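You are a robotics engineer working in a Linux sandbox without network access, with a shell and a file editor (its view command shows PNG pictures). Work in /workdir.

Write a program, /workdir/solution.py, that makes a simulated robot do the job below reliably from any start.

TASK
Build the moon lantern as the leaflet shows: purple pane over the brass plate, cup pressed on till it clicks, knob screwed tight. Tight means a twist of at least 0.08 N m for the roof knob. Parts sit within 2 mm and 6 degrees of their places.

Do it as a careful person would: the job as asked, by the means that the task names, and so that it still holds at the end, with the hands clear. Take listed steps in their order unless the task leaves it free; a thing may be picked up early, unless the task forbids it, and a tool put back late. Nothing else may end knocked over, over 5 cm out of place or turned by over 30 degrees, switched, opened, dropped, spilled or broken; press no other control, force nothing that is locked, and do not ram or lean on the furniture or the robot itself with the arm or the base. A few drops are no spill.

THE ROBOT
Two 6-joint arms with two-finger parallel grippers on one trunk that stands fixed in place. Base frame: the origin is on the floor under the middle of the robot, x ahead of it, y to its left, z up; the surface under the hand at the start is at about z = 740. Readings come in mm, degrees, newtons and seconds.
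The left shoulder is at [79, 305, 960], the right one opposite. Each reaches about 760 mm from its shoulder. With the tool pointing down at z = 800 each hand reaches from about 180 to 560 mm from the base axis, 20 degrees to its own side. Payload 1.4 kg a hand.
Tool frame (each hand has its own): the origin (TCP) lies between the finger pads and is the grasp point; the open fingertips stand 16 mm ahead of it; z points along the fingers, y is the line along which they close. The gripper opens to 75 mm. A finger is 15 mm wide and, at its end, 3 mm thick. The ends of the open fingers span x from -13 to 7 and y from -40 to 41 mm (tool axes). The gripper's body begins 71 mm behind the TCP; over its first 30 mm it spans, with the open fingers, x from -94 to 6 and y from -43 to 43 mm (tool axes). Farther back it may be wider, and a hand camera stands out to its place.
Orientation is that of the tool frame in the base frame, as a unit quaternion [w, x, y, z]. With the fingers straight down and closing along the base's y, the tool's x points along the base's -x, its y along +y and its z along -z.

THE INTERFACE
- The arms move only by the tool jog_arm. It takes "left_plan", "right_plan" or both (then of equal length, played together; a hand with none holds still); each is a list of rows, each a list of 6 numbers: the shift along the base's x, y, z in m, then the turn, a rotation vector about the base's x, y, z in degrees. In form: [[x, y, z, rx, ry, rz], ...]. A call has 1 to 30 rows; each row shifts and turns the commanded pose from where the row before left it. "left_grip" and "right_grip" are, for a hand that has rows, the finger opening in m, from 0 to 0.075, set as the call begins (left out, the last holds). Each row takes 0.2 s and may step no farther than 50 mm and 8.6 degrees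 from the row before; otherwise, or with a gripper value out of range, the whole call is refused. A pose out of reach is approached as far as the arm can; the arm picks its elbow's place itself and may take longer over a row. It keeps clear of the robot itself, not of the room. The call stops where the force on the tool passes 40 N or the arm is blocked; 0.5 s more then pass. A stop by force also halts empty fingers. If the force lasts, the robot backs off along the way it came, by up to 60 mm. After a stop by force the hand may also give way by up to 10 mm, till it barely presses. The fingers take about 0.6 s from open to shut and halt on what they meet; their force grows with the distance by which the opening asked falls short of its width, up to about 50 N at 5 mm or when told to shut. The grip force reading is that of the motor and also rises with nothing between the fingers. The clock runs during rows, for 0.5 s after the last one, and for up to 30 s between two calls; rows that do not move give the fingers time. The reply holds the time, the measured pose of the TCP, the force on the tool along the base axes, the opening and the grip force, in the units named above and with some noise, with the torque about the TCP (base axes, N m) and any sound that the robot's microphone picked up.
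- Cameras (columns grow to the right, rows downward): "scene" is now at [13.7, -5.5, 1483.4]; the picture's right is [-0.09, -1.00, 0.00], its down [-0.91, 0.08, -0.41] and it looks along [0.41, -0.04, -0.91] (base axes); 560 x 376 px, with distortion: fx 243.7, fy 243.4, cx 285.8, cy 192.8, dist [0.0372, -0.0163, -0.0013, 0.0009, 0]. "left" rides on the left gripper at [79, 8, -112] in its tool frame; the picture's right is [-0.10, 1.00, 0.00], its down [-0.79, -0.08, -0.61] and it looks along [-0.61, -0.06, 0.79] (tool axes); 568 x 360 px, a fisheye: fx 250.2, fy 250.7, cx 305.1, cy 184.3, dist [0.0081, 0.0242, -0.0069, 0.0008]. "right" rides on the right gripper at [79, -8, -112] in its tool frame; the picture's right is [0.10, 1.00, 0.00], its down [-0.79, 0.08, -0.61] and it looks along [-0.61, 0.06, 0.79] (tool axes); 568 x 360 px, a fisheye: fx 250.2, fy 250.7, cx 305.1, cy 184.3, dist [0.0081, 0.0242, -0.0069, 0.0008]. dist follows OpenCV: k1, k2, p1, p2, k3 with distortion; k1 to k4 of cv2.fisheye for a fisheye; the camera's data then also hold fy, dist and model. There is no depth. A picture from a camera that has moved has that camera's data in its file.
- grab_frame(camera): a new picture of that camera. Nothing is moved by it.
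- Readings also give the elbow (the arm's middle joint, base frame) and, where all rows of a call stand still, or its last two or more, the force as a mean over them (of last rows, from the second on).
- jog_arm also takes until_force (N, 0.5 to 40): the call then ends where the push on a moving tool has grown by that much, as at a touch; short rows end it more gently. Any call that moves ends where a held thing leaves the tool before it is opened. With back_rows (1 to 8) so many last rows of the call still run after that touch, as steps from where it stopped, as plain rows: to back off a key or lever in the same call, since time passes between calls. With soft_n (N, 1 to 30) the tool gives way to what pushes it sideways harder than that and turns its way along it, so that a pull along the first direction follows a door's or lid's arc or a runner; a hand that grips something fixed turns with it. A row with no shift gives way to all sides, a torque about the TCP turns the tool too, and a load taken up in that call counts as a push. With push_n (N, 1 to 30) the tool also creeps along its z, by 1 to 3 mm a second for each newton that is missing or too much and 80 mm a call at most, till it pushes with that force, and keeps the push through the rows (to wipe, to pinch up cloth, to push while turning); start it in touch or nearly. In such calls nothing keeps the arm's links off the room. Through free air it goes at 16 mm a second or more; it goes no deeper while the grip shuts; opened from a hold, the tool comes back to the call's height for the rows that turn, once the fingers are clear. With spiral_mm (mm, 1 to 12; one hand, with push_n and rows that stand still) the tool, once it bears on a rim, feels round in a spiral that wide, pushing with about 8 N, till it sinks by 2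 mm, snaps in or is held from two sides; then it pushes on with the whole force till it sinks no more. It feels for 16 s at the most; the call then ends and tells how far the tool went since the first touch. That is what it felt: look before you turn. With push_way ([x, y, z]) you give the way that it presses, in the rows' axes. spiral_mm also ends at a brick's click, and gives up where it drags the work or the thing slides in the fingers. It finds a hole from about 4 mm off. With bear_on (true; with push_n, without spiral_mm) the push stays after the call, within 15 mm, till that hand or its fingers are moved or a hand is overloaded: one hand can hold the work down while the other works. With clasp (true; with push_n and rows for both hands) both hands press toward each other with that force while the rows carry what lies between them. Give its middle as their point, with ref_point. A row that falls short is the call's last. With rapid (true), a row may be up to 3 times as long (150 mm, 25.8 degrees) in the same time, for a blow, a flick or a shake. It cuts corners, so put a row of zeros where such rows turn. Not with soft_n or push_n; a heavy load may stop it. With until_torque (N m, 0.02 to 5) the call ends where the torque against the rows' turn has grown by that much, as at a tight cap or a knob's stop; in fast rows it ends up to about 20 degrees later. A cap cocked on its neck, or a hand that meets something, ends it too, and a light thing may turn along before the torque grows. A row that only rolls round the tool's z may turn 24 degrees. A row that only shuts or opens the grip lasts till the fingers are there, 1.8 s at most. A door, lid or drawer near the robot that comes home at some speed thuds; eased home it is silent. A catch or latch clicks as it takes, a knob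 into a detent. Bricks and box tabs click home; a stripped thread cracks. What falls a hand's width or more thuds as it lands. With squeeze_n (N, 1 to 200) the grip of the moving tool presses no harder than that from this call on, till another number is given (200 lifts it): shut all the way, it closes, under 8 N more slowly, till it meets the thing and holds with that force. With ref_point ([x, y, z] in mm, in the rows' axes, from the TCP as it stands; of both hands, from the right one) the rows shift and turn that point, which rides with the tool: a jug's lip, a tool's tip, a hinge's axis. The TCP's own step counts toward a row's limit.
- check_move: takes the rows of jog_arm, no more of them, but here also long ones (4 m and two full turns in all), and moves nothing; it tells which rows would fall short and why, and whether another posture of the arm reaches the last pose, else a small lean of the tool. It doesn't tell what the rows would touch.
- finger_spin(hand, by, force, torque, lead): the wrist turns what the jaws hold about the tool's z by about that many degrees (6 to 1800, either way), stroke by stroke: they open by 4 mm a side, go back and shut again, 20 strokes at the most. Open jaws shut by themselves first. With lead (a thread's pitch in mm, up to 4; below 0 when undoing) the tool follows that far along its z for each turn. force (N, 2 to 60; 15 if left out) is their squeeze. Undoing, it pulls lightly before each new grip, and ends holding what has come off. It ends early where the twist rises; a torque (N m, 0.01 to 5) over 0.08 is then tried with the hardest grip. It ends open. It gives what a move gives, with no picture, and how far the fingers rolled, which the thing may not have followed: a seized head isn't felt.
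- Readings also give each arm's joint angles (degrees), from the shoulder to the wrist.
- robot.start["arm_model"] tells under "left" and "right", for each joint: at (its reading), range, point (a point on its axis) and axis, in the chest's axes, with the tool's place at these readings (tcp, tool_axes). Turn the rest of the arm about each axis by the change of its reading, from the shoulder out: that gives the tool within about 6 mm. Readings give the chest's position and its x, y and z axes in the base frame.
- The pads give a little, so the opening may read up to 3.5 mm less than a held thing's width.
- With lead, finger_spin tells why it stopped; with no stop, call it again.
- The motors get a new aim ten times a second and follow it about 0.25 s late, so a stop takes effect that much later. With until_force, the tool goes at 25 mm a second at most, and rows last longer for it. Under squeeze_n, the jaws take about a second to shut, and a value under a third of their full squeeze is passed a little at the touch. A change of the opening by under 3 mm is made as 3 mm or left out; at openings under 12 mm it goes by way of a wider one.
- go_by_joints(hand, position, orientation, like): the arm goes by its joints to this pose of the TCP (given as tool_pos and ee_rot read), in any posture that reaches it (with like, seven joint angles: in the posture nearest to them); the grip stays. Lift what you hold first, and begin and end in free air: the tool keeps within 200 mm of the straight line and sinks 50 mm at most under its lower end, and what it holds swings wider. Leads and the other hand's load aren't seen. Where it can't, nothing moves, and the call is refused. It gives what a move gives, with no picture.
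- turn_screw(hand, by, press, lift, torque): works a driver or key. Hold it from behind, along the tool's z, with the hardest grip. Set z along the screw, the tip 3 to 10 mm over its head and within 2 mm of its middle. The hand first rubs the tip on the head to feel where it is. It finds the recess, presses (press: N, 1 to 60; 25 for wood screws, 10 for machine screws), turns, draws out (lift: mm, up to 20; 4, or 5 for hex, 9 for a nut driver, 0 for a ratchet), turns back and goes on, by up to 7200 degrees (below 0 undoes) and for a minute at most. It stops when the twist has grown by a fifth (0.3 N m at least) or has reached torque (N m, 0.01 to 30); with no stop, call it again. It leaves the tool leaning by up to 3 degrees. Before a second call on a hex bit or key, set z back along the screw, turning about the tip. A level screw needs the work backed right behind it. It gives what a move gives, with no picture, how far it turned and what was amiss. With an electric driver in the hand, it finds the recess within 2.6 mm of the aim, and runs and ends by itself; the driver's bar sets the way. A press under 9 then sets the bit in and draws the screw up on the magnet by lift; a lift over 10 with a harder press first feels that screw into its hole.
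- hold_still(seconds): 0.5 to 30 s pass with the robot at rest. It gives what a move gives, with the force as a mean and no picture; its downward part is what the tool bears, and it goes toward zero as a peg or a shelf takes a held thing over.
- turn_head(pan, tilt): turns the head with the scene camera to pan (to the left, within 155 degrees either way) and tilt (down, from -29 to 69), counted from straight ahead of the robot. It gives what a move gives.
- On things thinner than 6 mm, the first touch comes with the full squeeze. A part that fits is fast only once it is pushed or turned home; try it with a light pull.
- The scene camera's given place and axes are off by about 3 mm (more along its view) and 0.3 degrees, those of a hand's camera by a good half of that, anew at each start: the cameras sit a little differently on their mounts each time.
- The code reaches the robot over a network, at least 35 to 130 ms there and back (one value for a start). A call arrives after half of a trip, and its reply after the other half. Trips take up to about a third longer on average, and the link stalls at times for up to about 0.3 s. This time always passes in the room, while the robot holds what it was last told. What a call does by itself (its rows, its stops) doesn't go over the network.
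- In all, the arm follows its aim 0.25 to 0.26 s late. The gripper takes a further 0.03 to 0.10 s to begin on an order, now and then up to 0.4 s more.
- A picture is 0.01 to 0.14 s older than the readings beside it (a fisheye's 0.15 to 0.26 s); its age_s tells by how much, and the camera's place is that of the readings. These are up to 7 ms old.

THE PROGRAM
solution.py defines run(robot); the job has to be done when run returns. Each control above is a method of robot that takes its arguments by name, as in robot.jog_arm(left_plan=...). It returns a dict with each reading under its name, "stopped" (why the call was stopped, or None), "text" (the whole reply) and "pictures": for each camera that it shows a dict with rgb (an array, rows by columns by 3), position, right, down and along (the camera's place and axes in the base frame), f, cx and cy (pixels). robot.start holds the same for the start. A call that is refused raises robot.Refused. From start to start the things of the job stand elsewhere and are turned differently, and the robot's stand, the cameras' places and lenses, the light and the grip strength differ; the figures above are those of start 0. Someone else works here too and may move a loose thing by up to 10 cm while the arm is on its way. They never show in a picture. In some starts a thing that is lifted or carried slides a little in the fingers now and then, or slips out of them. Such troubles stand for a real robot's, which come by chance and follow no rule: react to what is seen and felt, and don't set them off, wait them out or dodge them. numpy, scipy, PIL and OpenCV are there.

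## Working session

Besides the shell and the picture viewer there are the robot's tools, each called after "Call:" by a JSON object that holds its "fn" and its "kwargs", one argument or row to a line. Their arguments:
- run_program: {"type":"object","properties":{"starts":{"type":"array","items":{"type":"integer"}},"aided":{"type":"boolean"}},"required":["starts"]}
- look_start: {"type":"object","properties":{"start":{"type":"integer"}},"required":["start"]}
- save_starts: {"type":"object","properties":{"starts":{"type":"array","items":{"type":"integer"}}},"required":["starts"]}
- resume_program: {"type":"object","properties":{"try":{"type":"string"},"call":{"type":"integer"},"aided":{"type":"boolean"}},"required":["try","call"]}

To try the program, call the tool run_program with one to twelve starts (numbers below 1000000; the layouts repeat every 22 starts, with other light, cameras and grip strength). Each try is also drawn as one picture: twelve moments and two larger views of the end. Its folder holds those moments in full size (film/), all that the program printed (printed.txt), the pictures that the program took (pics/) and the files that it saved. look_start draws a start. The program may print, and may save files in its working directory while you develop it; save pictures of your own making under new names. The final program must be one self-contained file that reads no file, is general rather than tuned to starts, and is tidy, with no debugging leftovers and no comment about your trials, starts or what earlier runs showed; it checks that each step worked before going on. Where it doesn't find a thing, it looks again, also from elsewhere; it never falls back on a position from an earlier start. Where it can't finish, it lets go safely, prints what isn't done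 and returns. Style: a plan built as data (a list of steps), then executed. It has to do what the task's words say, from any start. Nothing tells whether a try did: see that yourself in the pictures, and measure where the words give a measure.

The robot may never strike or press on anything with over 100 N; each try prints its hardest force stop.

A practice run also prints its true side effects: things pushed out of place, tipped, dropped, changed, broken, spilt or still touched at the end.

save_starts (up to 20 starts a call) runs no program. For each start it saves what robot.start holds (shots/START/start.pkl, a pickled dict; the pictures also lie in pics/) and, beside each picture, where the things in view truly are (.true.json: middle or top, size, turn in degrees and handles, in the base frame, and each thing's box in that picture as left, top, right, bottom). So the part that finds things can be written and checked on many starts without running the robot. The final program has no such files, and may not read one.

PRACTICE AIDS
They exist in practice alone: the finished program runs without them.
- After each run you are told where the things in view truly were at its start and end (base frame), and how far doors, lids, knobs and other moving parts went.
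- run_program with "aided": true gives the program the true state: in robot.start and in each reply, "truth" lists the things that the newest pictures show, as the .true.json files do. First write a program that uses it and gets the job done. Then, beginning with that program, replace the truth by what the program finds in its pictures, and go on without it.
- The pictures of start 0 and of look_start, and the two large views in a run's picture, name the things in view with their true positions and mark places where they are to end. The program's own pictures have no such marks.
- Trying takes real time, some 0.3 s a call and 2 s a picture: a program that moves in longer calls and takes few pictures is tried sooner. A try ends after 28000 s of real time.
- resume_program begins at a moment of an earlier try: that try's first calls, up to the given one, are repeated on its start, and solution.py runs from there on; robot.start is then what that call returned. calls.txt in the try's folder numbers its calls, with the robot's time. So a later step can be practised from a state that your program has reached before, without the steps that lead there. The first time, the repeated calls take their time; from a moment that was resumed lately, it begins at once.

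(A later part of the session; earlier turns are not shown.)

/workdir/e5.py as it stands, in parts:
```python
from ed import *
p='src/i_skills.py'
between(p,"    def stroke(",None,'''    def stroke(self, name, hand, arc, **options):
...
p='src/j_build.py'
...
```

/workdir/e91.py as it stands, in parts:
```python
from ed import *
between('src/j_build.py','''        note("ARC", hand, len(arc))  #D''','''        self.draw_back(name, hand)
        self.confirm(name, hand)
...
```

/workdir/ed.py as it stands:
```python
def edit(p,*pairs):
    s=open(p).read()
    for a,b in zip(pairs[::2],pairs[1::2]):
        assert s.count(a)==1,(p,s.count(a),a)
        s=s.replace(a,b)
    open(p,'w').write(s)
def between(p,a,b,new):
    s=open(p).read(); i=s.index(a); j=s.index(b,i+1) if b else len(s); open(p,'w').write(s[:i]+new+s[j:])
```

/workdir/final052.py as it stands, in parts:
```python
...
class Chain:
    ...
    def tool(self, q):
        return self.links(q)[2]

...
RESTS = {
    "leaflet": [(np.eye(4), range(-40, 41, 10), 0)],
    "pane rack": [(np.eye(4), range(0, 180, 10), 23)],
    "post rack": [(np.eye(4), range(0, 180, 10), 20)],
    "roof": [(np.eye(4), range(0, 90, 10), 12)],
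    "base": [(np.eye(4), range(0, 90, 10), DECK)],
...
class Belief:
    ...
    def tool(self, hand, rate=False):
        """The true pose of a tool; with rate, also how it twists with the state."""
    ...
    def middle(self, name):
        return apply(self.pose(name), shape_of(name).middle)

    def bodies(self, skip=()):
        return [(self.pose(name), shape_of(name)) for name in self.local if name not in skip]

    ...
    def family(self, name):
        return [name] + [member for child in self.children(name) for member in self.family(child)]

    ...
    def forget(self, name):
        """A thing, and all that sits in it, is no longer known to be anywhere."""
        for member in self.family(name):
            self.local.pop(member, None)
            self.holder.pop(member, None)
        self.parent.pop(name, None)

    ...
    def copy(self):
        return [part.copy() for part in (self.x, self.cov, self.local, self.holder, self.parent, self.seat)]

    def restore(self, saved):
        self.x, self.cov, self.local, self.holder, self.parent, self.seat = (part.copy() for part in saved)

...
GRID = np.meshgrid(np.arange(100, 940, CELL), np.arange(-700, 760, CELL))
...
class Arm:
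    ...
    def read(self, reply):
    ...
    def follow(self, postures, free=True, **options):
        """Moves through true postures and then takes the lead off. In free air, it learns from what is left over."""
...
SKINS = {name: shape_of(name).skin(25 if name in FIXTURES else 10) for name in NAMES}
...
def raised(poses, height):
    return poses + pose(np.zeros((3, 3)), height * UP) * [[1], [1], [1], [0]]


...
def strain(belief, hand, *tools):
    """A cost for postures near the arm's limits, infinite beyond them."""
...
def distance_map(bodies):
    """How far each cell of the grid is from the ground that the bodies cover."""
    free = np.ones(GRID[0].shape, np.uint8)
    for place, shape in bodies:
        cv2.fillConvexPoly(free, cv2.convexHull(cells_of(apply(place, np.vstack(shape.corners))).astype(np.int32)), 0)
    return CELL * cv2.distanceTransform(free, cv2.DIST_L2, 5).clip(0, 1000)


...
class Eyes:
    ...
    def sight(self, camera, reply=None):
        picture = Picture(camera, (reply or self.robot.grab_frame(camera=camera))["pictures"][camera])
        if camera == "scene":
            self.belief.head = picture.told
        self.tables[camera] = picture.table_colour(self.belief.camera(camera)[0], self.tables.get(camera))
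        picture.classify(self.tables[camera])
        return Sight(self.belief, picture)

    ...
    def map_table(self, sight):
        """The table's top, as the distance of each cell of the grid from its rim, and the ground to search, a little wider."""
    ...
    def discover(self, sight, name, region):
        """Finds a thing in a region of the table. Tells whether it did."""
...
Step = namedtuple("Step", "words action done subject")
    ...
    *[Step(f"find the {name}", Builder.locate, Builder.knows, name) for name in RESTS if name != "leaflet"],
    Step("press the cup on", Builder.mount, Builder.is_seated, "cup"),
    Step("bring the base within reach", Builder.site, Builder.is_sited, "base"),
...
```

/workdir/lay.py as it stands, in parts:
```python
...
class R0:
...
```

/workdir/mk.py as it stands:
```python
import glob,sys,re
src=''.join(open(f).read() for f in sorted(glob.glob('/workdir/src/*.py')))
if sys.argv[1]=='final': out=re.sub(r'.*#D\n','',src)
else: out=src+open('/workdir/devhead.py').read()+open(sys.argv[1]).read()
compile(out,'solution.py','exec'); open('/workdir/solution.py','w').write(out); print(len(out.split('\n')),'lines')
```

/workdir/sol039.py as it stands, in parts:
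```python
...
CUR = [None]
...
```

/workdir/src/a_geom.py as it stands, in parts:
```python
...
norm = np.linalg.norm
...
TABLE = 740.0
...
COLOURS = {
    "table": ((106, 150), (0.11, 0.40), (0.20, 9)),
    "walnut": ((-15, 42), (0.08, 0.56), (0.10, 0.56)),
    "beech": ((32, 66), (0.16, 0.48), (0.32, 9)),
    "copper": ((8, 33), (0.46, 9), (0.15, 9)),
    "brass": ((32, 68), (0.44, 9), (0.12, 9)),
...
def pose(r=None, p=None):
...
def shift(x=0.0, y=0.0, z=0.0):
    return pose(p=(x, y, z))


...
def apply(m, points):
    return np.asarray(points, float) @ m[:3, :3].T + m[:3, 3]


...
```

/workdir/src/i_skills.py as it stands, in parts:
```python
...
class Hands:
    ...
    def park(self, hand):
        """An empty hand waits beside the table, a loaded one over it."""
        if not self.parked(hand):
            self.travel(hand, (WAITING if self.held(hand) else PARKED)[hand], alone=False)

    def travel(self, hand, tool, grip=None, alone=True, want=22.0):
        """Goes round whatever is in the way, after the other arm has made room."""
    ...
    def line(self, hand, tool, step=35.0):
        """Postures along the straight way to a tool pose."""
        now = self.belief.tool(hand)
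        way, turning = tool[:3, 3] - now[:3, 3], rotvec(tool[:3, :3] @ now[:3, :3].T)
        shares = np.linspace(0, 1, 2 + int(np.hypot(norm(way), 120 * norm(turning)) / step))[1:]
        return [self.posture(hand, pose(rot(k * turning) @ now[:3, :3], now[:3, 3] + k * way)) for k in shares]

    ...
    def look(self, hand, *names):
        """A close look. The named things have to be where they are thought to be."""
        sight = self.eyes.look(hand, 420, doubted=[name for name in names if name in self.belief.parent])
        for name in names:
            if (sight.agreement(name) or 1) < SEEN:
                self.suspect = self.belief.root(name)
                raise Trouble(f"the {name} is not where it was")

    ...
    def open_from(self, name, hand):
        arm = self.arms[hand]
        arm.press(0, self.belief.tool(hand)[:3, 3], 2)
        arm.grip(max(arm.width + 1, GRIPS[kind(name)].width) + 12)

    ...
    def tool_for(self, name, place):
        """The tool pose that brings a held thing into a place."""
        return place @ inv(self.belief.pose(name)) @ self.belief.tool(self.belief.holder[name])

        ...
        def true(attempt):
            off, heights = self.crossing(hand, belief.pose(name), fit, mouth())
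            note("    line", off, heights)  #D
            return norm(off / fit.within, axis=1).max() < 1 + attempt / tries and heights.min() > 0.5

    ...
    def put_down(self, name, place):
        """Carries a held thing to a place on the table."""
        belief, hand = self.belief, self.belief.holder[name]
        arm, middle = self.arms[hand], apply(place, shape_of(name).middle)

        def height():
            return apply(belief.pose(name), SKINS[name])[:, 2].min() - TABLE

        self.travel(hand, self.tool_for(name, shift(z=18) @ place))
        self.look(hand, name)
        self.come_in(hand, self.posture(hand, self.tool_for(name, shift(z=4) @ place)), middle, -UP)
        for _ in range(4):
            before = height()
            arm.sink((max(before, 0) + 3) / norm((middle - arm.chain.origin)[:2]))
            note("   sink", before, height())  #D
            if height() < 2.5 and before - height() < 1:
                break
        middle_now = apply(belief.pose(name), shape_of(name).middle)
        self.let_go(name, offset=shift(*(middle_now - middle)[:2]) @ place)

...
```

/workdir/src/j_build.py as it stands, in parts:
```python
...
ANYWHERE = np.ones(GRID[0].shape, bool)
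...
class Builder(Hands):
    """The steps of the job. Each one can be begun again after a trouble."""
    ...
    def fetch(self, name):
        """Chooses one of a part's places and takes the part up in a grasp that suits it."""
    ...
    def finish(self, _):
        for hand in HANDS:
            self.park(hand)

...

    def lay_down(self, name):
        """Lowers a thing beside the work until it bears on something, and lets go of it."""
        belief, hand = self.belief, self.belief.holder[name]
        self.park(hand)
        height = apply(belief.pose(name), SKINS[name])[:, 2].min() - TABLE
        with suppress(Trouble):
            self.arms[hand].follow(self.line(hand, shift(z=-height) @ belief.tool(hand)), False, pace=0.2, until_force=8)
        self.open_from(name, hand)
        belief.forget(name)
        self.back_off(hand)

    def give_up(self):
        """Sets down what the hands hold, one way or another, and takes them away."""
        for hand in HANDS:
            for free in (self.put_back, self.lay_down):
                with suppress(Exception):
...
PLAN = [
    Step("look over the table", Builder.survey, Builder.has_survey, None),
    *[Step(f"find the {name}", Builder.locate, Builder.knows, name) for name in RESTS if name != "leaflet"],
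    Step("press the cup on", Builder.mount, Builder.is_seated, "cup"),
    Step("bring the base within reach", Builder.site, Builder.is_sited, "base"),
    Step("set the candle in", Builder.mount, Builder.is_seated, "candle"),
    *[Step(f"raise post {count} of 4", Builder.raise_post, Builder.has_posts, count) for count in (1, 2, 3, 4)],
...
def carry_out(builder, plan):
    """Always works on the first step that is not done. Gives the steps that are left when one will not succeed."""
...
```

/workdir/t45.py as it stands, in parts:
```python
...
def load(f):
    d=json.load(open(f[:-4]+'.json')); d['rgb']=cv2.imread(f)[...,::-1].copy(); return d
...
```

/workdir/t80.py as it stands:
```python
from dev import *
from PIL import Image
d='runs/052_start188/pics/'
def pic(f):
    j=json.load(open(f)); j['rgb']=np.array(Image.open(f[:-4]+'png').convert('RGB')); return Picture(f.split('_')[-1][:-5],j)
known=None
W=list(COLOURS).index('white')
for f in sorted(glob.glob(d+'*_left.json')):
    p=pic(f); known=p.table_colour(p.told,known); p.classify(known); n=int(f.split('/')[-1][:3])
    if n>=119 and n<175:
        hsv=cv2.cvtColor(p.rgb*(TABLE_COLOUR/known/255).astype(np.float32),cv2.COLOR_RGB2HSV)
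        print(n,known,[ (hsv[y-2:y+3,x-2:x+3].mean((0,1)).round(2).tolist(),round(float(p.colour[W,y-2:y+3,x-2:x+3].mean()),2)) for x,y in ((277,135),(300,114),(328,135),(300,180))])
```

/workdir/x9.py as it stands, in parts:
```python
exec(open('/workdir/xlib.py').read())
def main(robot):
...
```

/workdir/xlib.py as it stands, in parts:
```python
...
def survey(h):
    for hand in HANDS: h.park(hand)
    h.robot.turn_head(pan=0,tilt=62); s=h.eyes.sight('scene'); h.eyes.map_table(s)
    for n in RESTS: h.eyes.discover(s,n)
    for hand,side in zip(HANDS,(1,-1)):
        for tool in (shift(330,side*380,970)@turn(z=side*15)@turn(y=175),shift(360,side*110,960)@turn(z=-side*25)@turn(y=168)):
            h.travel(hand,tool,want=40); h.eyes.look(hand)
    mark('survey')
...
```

```bash
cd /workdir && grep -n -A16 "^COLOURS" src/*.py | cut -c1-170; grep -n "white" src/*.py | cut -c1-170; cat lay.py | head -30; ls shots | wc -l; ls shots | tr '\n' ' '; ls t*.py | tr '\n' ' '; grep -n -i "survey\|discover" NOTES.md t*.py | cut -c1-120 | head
```

```text
src/a_geom.py:28:COLOURS = {
src/a_geom.py-29-    "table": ((106, 150), (0.11, 0.40), (0.20, 9)),
src/a_geom.py-30-    "walnut": ((-15, 42), (0.08, 0.56), (0.10, 0.56)),
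src/a_geom.py-31-    "beech": ((32, 66), (0.16, 0.48), (0.32, 9)),
src/a_geom.py-32-    "copper": ((8, 33), (0.46, 9), (0.15, 9)),
src/a_geom.py-33-    "brass": ((32, 68), (0.44, 9), (0.12, 9)),
src/a_geom.py-34-    "white": ((-999, 106), (-1, 0.23), (0.45, 9)),
src/a_geom.py-35-    "paper": ((-999, 999), (-1, 0.13), (0.50, 9)),
src/a_geom.py-36-    "black": ((-999, 999), (-1, 0.34), (-1, 0.31)),
src/a_geom.py-37-    "purple": ((-115, -55), (0.22, 9), (0.12, 9)),
src/a_geom.py-38-    "orange": ((14, 38), (0.45, 9), (0.25, 9)),
src/a_geom.py-39-    "teal": ((158, 195), (0.38, 9), (0.15, 9)),
src/a_geom.py-40-    "yellow": ((40, 66), (0.44, 9), (0.20, 9)),
src/a_geom.py-41-}
src/a_geom.py-42-
src/a_geom.py-43-
src/a_geom.py-44-# ---------------------------------------------------------------- poses (4 x 4, mm)
src/a_geom.py:34:    "white": ((-999, 106), (-1, 0.23), (0.45, 9)),
src/c_parts.py:63:    "candle": Shape().body(*turned((36.5, 0), (36.5, 41)), colour="white")
from dev import *
class R0:
    def __init__(s,st): s.start=st
    def grab_frame(s,camera): return s.start
def layout(k,cls=None):
    st=pickle.load(open(f'shots/{k}/start.pkl','rb')); h=(cls or globals().get('Builder',Hands))(R0(st)); b=h.belief
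    S=h.eyes.sight('scene'); h.eyes.map_table(S)
    th={}
    for f in sorted(glob.glob(f'shots/{k}/pics/*.true.json')):
        for t in json.load(open(f))['things']: th[t['name']]=t
    TP=true_poses([t for t in th.values() if t['name'] not in('grooved post','lantern pane')])
    for n,p in TP.items(): b.put(n,p,spread(1,1,0,0,0,1))
    h.eyes.discover(S,"leaflet",ANYWHERE)
    for a in h.arms.values(): a.q=a.aim=b.solve(a.hand,PARKED[a.hand])[0]
    h.S=S
    return h,b
def plan_view(h,extra=(),heat=None):
    b=h.belief; im=np.dstack([(h.eyes.table>0)*v for v in (60,110,60)]).astype(np.uint8)
    if heat is not None: im[...,2]=heat
    im=cv2.resize(im,None,fx=2,fy=2,interpolation=cv2.INTER_NEAREST)
    for place,shape,c in [(b.pose(n),shape_of(n),(255,255,255) if n!='base' else (255,160,0)) for n in b.local]+[(p,s,(255,0,0)) for p,s in extra]:
        cells=(apply(place,np.vstack(shape.corners))[:,:2]-[GRID[0][0,0],GRID[1][0,0]])/2
        cv2.polylines(im,[cv2.convexHull(np.rint(cells).astype(np.int32))],True,c,1)
    return np.ascontiguousarray(im[60:680,30:360].transpose(1,0,2)[::-1,::-1])
if __name__=='__main__':
    for k in range(22):
        h,b=layout(k); o=[]
        for n in POSTS+PANES+('cup','candle','crown','roof','knob','base'):
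            if n=='base': b.join('cup','base',shift(z=DECK),PLAY['cup'])
            c=[pick_costs(b,n,hd) for hd in HANDS] if n in b.local else [np.array([-1.])]*2
64
0 1 10 11 12 13 131 14 146 15 16 17 174 18 19 2 20 200 201 202 203 204 205 206 207 208 209 21 210 211 212 213 214 215 216 217 218 3 4 5 500 501 502 503 504 505 506 507 508 509 510 511 512 513 514 515 516 517 518 519 6 7 8 9 t1.py t10.py t11.py t12.py t13.py t14.py t15.py t16.py t17.py t18.py t19.py t2.py t20.py t21.py t22.py t23.py t24.py t25.py t26.py t27.py t28.py t29.py t3.py t30.py t31.py t32.py t33.py t34.py t35.py t36.py t37.py t38.py t39.py t4.py t40.py t41.py t42.py t43.py t44.py t45.py t46.py t47.py t48.py t49.py t5.py t50.py t51.py t52.py t53.py t54.py t55.py t56.py t57.py t58.py t59.py t6.py t60.py t61.py t62.py t63.py t64.py t65.py t66.py t67.py t68.py t69.py t7.py t70.py t71.py t72.py t73.py t74.py t75.py t8.py t80.py t9.py NOTES.md:30:- (ctx after 029) never print log entries of runs/007 (huge). t28.py = discovery from parked head pictures (
t19.py:12:h.eyes.discover(S,'leaflet',ANYWHERE); b=h.belief; saved=b.copy()
t28.py:1:# discovery from parked scene pictures of earlier runs
t28.py:16:        ok=h.eyes.discover(S,n,ANYWHERE)
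t29.py:1:# discovery from parked scene pictures of earlier runs
t29.py:16:        ok=h.eyes.discover(S,n,ANYWHERE)
t45.py:1:# leaflet discovery overlays
t5.py:15:            for n in RESTS: E.discover(S,n)
t55.py:4:t=time.time(); print(h.eyes.discover(h.eyes.look(cam,420,['knob']),'knob',around(b.middle('knob'),60)), b.pose(
t55.py:11:h,cam=snap('035_start86',447); b=h.belief; S=h.eyes.look(cam,420,['knob']); h.eyes.discover(S,'knob',around(b.
```

```bash
cd /workdir && cat > e92.py <<'EOF'
from ed import *
edit('src/a_geom.py','"white": ((-999, 106), (-1, 0.23), (0.45, 9))','"white": ((-999, 106), (-1, 0.23), (0.28, 9))')
edit('src/i_skills.py','''        self.travel(hand, self.tool_for(name, shift(z=18) @ place))
        self.look(hand, name)
''','''        self.travel(hand, self.tool_for(name, shift(z=18) @ place))
        self.look(hand)
''')
between('src/j_build.py','    def lay_down(','        self.open_from(name, hand)\n        belief.forget(name)','''    def lay_down(self, name):
        """Lowers a thing over the freest table in reach until it bears on something, and lets go of it."""
        belief, hand = self.belief, self.belief.holder[name]
        self.park(hand)
        points = apply(belief.pose(name), SKINS[name])
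        room = np.minimum(distance_map(belief.bodies(belief.family(name))), self.eyes.table)[::5, ::5]
        spots = np.dstack([*GRID, np.full(GRID[0].shape, TABLE)])[::5, ::5][room > 10]
        moves = spots - [*points.mean(0)[:2], points[:, 2].min()]
        tools = np.array([shift(*move) for move in moves]) @ belief.tool(hand)
        merit = room[room > 10].clip(0, 100) - norm(moves, axis=1) / 10 - strain(belief, hand, tools, raised(tools, 60))
        self.travel(hand, shift(z=60) @ tools[merit.argmax()])
        way = self.line(hand, tools[merit.argmax()])
        with suppress(Trouble):
            self.arms[hand].follow(way, False, pace=0.2, until_force=8)
''')
EOF
python e92.py; cat > t81.py <<'EOF'
from dev import *
from lay import R0
from multiprocessing import Pool
def one(k):
    st=pickle.load(open(f'shots/{k}/start.pkl','rb')); out=[]
    th=[t for f in glob.glob(f'shots/{k}/pics/*.true.json') for t in json.load(open(f))['things'] if t['name']=='battery candle']
    for v in (0.45,0.28):
        COLOURS['white']=((-999,106),(-1,.23),(v,9))
        h=Builder(R0(st)); S=h.eyes.sight('scene'); h.eyes.map_table(S)
        for n in RESTS:
            ok=h.eyes.discover(S,n,ANYWHERE)
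            if n=='candle': break
        out.append(round(norm(h.belief.middle('candle')[:2]-th[0]['centre'][:2]),1) if ok and th else ('FALSE' if ok else '-'))
    return k,out
import os; print(os.cpu_count(),list(RESTS))
with Pool(min(8,os.cpu_count())) as p: print(*['%s:%s/%s'%(k,*o) for k,o in p.map(one,sorted(map(int,os.listdir('shots'))))])
EOF
cat > x10.py <<'EOF'
exec(open('/workdir/xlib.py').read())
def main(robot):
    h=CUR[0]=Builder(robot); k=[s.words for s in PLAN].index('set the candle in')
    print('undone',len(carry_out(h,PLAN[:k+1])))
    h.fetch('roof'); h.lay_down('roof'); h.finish(None)
EOF
python t80.py | sed -E 's/\(\[[^]]*\], //g'; time OMP_NUM_THREADS=1 timeout 200 python t81.py; python mk.py x10.py
```

```text
119 [0.54 0.62 0.52] [0.37), 0.97), 1.0), 0.11)]
122 [0.55 0.63 0.53] [0.89), 0.88), 0.94), 0.23)]
125 [0.55 0.63 0.53] [0.73), 0.97), 0.9), 1.0)]
128 [0.54 0.62 0.52] [0.85), 0.6), 0.69), 0.97)]
137 [0.55 0.64 0.53] [0.82), 0.67), 0.92), 0.87)]
146 [0.49 0.57 0.47] [0.78), 0.64), 0.93), 0.84)]
155 [0.45 0.52 0.43] [0.62), 0.68), 0.88), 0.81)]
164 [0.47 0.55 0.45] [0.8), 0.66), 0.9), 0.97)]
173 [0.48 0.57 0.47] [0.9), 0.66), 0.93), 0.98)]
2 ['leaflet', 'pane rack', 'post rack', 'roof', 'base', 'crown', 'cup', 'candle', 'knob']
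2592 lines
real	3m20.014s
user	0m0.901s
sys	0m0.104s
```

```bash
cd /workdir && pkill -f t81.py; cat > t81.py <<'EOF'
from dev import *
from lay import R0
import os
for k in sorted(map(int,os.listdir('shots'))):
    st=pickle.load(open(f'shots/{k}/start.pkl','rb')); out=[]
    th=[t for f in glob.glob(f'shots/{k}/pics/*.true.json') for t in json.load(open(f))['things'] if t['name']=='battery candle']
    h=Builder(R0(st)); saved=h.belief.copy()
    for v in (0.45,0.28):
        COLOURS['white']=((-999,106),(-1,.23),(v,9)); h.belief.restore(saved)
        S=h.eyes.sight('scene'); h.eyes.map_table(S); ok=h.eyes.discover(S,'candle',ANYWHERE)
        out.append(round(norm(h.belief.middle('candle')[:2]-th[0]['centre'][:2])) if ok and th else ('FALSE' if ok else '-'))
    print('%s:%s/%s'%(k,*out),end=' ',flush=True)
print('END')
EOF
(OMP_NUM_THREADS=1 timeout 400 python t81.py > t81.out 2>&1 &) ; sleep 1
```

```text
(no output)
```

Call:
{"fn": "run_program", "kwargs": {
  "starts": [188],
  "aided": true
}}

```text
start 188: the program ran to its end; ended at 503 s after 237 calls; force stops 0; side effects: none; picture: runs/053_start188/film.png
truly, at the start (base frame, mm): lantern base middle [450.0, -210.0, 754.0], turned 77.0 degrees; battery candle middle [679.0, 119.0, 771.0], turned 127.0 degrees; grooved post middle [558.0, 305.0, 809.0], turned -90.0 degrees; grooved post middle [558.0, 245.0, 809.0], turned 0.0 degrees; grooved post middle [558.0, 185.0, 809.0], turned -90.0 degrees; grooved post middle [558.0, 125.0, 809.0], turned 0.0 degrees; lantern pane middle [526.0, -376.0, 797.0], turned -88.0 degrees; lantern pane middle [414.0, -380.0, 797.0], turned -88.0 degrees; lantern pane middle [582.0, -374.0, 797.0], turned -88.0 degrees; lantern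 pane middle [470.0, -378.0, 797.0], turned -88.0 degrees; lantern crown middle [465.0, -26.0, 746.0], turned -120.0 degrees; lantern roof middle [638.0, -219.0, 773.0], turned 136.0 degrees; candle cup middle [370.0, 215.0, 750.0], turned -128.0 degrees; roof knob middle [474.0, 330.0, 754.0], turned 41.0 degrees; post holder middle [558.0, 215.0, 750.0], turned -90.0 degrees; pane holder middle [500.0, -377.0, 752.0], turned -88.0 degrees
truly, at the end (base frame, mm): lantern base middle [420.0, -34.0, 754.0], turned 92.0 degrees; battery candle middle [419.0, -34.0, 802.0], turned 80.0 degrees; grooved post middle [569.0, 323.0, 809.0], turned -93.0 degrees; grooved post middle [566.0, 263.0, 809.0], turned -10.0 degrees; grooved post middle [563.0, 204.0, 809.0], turned -94.0 degrees; grooved post middle [559.0, 143.0, 809.0], turned -3.0 degrees; lantern pane middle [526.0, -376.0, 797.0], turned -88.0 degrees; lantern pane middle [414.0, -380.0, 797.0], turned -88.0 degrees; lantern pane middle [582.0, -374.0, 797.0], turned -88.0 degrees; lantern pane middle [470.0, -378.0, 797.0], turned -88.0 degrees; lantern crown middle [427.0, 517.0, 746.0], turned -60.0 degrees; lantern roof middle [422.0, -568.0, 773.0], turned 150.0 degrees; candle cup middle [420.0, -34.0, 772.0], turned -163.0 degrees; roof knob middle [474.0, 330.0, 754.0], turned 41.0 degrees; pane holder middle [500.0, -377.0, 752.0], turned -88.0 degrees
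undone 0
Traceback (most recent call last):
  File "<string>", line 3, in run
  File "solution.py", line 2591, in main
    h.fetch('roof'); h.lay_down('roof'); h.finish(None)
    ~~~~~~~^^^^^^^^
  File "solution.py", line 2359, in fetch
    raise Trouble(f"the {name} is out of reach")
<run_path>.Trouble: the roof is out of reach
```

```bash
cd /workdir; cat t81.out; echo; tail -42 runs/053_start188/notes.txt | cut -c1-170
```

```text
0:11/11 1:2/2 2:5/5 3:1/1 4:9/9 5:2/2 6:6/6 7:12/12 8:3/3 9:10/10 10:11/11 11:4/4 12:6/6 13:4/4 14:4/4 15:8/8 16:8/8 17:4/4 18:1/1 19:3/3 20:9/9 21:5/5 131:8/8 146:3/3 174:9/9 200:8/8 201:9/9 202:6/5 203:4/4 204:8/8 205:11/11 206:5/5 207:3/3 208:11/11 209:4/4 210:3/3 211:5/5 212:5/5 213:3/3 214:9/9 215:8/8 216:1/1 217:7/7 218:7/7 500:5/5 501:3/3 502:9/9 503:4/4 504:6/6 505:1/1 506:5/5 507:4/4 508:0/0 509:7/7 510:11/11 511:7/7 512:6/6 513:5/5 514:3/3 515:1/1 516:4/4 517:7/7 518:5/5 519:3/3 END

[182] RELAY roof 3.59 right [420.0,-568.0,740.0] beat inf
[182] travel right [412.0,-562.0,840.0] 1 0
[184] pick roof [2.0,-0.1,1.7]
[187]   at [-2.8,0.9,-0.8]
[188]   at [-1.6,-0.7,-2.7]
[189]   at [-0.8,1.7,1.0]
[191]   width 27.6
[193] travel right [421.0,-569.0,812.0] 1 0
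[197]    sink 2.85 -0.59
[198]    sink -0.59 -0.88
[202]    confirm roof 0.96
[202]    error [0.0,0.0,0.0,0.0,0.0,0.0]
[202] PLAN roof inf None None
[202] RELAY roof 3.59 right [420.0,-568.0,740.0] beat inf
[202] travel right [412.0,-561.0,840.0] 1 0
[204] pick roof [-2.1,-0.0,-2.8]
[207]   at [0.4,-1.5,-0.6]
[209]   width 27.6
[211] travel right [420.0,-568.0,813.0] 1 0
[215]    sink 0.86 -0.75
[216]    sink -0.75 -0.86
[220]    confirm roof 0.96
[220]    error [0.0,0.0,0.0,0.0,0.0,0.0]
[220] PLAN roof inf None None
[220] RELAY roof 3.6 right [420.0,-568.0,740.0] beat inf
[220] travel right [413.0,-562.0,840.0] 1 0
[222] pick roof [0.9,1.1,1.2]
[225]   at [-0.1,-1.3,-0.6]
[227]   width 27.6
[229] travel right [420.0,-568.0,814.0] 1 0
[233]    sink 0.29 -0.66
[237]    confirm roof 0.96
[237]    error [0.0,0.0,0.0,0.0,0.0,0.0]
[237] Traceback (most recent call last):
  File "<string>", line 3, in run
  File "solution.py", line 2591, in main
    h.fetch('roof'); h.lay_down('roof'); h.finish(None)
    ~~~~~~~^^^^^^^^
  File "solution.py", line 2359, in fetch
    raise Trouble(f"the {name} is out of reach")
<run_path>.Trouble: the roof is out of reach
```

```bash
cd /workdir && cat > x10.py <<'EOF'
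exec(open('/workdir/xlib.py').read())
def main(robot):
    h=CUR[0]=Builder(robot); h.survey(None)
    h.fetch('cup'); h.lay_down('cup'); h.finish(None)
EOF
python mk.py x10.py
```

```text
2591 lines
```

Call:
{"fn": "run_program", "kwargs": {
  "starts": [188],
  "aided": true
}}

```text
start 188: the program ran to its end; ended at 40 s after 15 calls; force stops 0; side effects: none; picture: runs/054_start188/film.png
truly, at the start (base frame, mm): lantern base middle [450.0, -210.0, 754.0], turned 77.0 degrees; battery candle middle [679.0, 119.0, 771.0], turned 127.0 degrees; grooved post middle [558.0, 305.0, 809.0], turned -90.0 degrees; grooved post middle [558.0, 245.0, 809.0], turned 0.0 degrees; grooved post middle [558.0, 185.0, 809.0], turned -90.0 degrees; grooved post middle [558.0, 125.0, 809.0], turned 0.0 degrees; lantern pane middle [526.0, -376.0, 797.0], turned -88.0 degrees; lantern pane middle [414.0, -380.0, 797.0], turned -88.0 degrees; lantern pane middle [582.0, -374.0, 797.0], turned -88.0 degrees; lantern pane middle [470.0, -378.0, 797.0], turned -88.0 degrees; lantern crown middle [465.0, -26.0, 746.0], turned -120.0 degrees; lantern roof middle [638.0, -219.0, 773.0], turned 136.0 degrees; candle cup middle [370.0, 215.0, 750.0], turned -128.0 degrees; roof knob middle [474.0, 330.0, 754.0], turned 41.0 degrees; post holder middle [558.0, 215.0, 750.0], turned -90.0 degrees; pane holder middle [500.0, -377.0, 752.0], turned -88.0 degrees
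truly, at the end (base frame, mm): lantern base middle [450.0, -210.0, 754.0], turned 77.0 degrees; battery candle middle [679.0, 119.0, 771.0], turned 127.0 degrees; grooved post middle [558.0, 305.0, 809.0], turned -90.0 degrees; grooved post middle [558.0, 245.0, 809.0], turned 0.0 degrees; grooved post middle [558.0, 185.0, 809.0], turned -90.0 degrees; grooved post middle [558.0, 125.0, 809.0], turned 0.0 degrees; lantern pane middle [526.0, -376.0, 797.0], turned -88.0 degrees; lantern pane middle [414.0, -380.0, 797.0], turned -88.0 degrees; lantern pane middle [582.0, -374.0, 797.0], turned -88.0 degrees; lantern pane middle [470.0, -378.0, 797.0], turned -88.0 degrees; lantern crown middle [465.0, -26.0, 746.0], turned -120.0 degrees; lantern roof middle [638.0, -219.0, 773.0], turned 136.0 degrees; candle cup middle [397.0, 151.0, 750.0], turned -129.0 degrees; roof knob middle [474.0, 330.0, 754.0], turned 41.0 degrees; post holder middle [558.0, 215.0, 750.0], turned -90.0 degrees
py", line 2590, in main
    h.fetch('cup'); h.lay_down('cup'); h.finish(None)
    ~~~~~~~^^^^^^^
  File "solution.py", line 2357, in fetch
    return self.pick(name, transfer.hand, transfer.grasp)
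           ~~~~~~~~~^^^^^^^^^^^^^^^^^^^^^^^^^^^^^^^^^^^^^
  File "solution.py", line 1896, in pick
    self.reach(name, hand, grasp)
    ~~~~~~~~~~^^^^^^^^^^^^^^^^^^^
  File "solution.py", line 1854, in reach
    self.look(hand, name)
    ~~~~~~~~~^^^^^^^^^^^^
  File "solution.py", line 1834, in look
    raise Trouble(f"the {name} is not where it was")
<run_path>.Trouble: the cup is not where it was
```

```bash
cd /workdir && cat > x10.py <<'EOF'
exec(open('/workdir/xlib.py').read())
def main(robot):
    h=CUR[0]=Builder(robot); k=[s.words for s in PLAN].index('press the cup on')
    print('undone',len(carry_out(h,PLAN[:k]+[Step('take',Builder.fetch,lambda b,n:n in b.belief.holder,'cup')])))
    h.lay_down('cup'); h.finish(None)
EOF
python mk.py x10.py
```

```text
2592 lines
```

Call:
{"fn": "run_program", "kwargs": {
  "starts": [188],
  "aided": true
}}

```text
start 188: the program ran to its end; ended at 122 s after 45 calls; force stops 0; side effects: none; picture: runs/055_start188/film.png
truly, at the start (base frame, mm): lantern base middle [450.0, -210.0, 754.0], turned 77.0 degrees; battery candle middle [679.0, 119.0, 771.0], turned 127.0 degrees; grooved post middle [558.0, 305.0, 809.0], turned -90.0 degrees; grooved post middle [558.0, 245.0, 809.0], turned 0.0 degrees; grooved post middle [558.0, 185.0, 809.0], turned -90.0 degrees; grooved post middle [558.0, 125.0, 809.0], turned 0.0 degrees; lantern pane middle [526.0, -376.0, 797.0], turned -88.0 degrees; lantern pane middle [414.0, -380.0, 797.0], turned -88.0 degrees; lantern pane middle [582.0, -374.0, 797.0], turned -88.0 degrees; lantern pane middle [470.0, -378.0, 797.0], turned -88.0 degrees; lantern crown middle [465.0, -26.0, 746.0], turned -120.0 degrees; lantern roof middle [638.0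, -219.0, 773.0], turned 136.0 degrees; candle cup middle [370.0, 215.0, 750.0], turned -128.0 degrees; roof knob middle [474.0, 330.0, 754.0], turned 41.0 degrees; post holder middle [558.0, 215.0, 750.0], turned -90.0 degrees; pane holder middle [500.0, -377.0, 752.0], turned -88.0 degrees
truly, at the end (base frame, mm): lantern base middle [450.0, -210.0, 754.0], turned 77.0 degrees; battery candle middle [679.0, 119.0, 771.0], turned 127.0 degrees; grooved post middle [558.0, 305.0, 809.0], turned -90.0 degrees; grooved post middle [558.0, 245.0, 809.0], turned 0.0 degrees; grooved post middle [558.0, 185.0, 809.0], turned -90.0 degrees; grooved post middle [558.0, 125.0, 809.0], turned 0.0 degrees; lantern pane middle [526.0, -376.0, 797.0], turned -88.0 degrees; lantern pane middle [414.0, -380.0, 797.0], turned -88.0 degrees; lantern pane middle [582.0, -374.0, 797.0], turned -88.0 degrees; lantern pane middle [470.0, -378.0, 797.0], turned -88.0 degrees; lantern crown middle [465.0, -26.0, 746.0], turned -120.0 degrees; lantern roof middle [638.0, -219.0, 773.0], turned 136.0 degrees; candle cup middle [431.0, -540.0, 750.0], turned 166.0 degrees; roof knob middle [474.0, 330.0, 754.0], turned 41.0 degrees
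Trying to take: the cup is not where it was.
undone 0
```

```bash
cd /workdir && python mk.py final && cp solution.py final056.py && grep -nE "note\(|mark\(|truth|#D|SHORT|open\(" solution.py; diff final052.py final056.py | head -40
```

```text
2500 lines
34c34
<     "white": ((-999, 106), (-1, 0.23), (0.45, 9)),
---
>     "white": ((-999, 106), (-1, 0.23), (0.28, 9)),
2054c2054
<         self.look(hand, name)
---
>         self.look(hand)
2429c2429
<         """Lowers a thing beside the work until it bears on something, and lets go of it."""
---
>         """Lowers a thing over the freest table in reach until it bears on something, and lets go of it."""
2432c2432,2439
<         height = apply(belief.pose(name), SKINS[name])[:, 2].min() - TABLE
---
>         points = apply(belief.pose(name), SKINS[name])
>         room = np.minimum(distance_map(belief.bodies(belief.family(name))), self.eyes.table)[::5, ::5]
>         spots = np.dstack([*GRID, np.full(GRID[0].shape, TABLE)])[::5, ::5][room > 10]
>         moves = spots - [*points.mean(0)[:2], points[:, 2].min()]
>         tools = np.array([shift(*move) for move in moves]) @ belief.tool(hand)
>         merit = room[room > 10].clip(0, 100) - norm(moves, axis=1) / 10 - strain(belief, hand, tools, raised(tools, 60))
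>         self.travel(hand, shift(z=60) @ tools[merit.argmax()])
>         way = self.line(hand, tools[merit.argmax()])
2434c2441
<             self.arms[hand].follow(self.line(hand, shift(z=-height) @ belief.tool(hand)), False, pace=0.2, until_force=8)
---
>             self.arms[hand].follow(way, False, pace=0.2, until_force=8)
```

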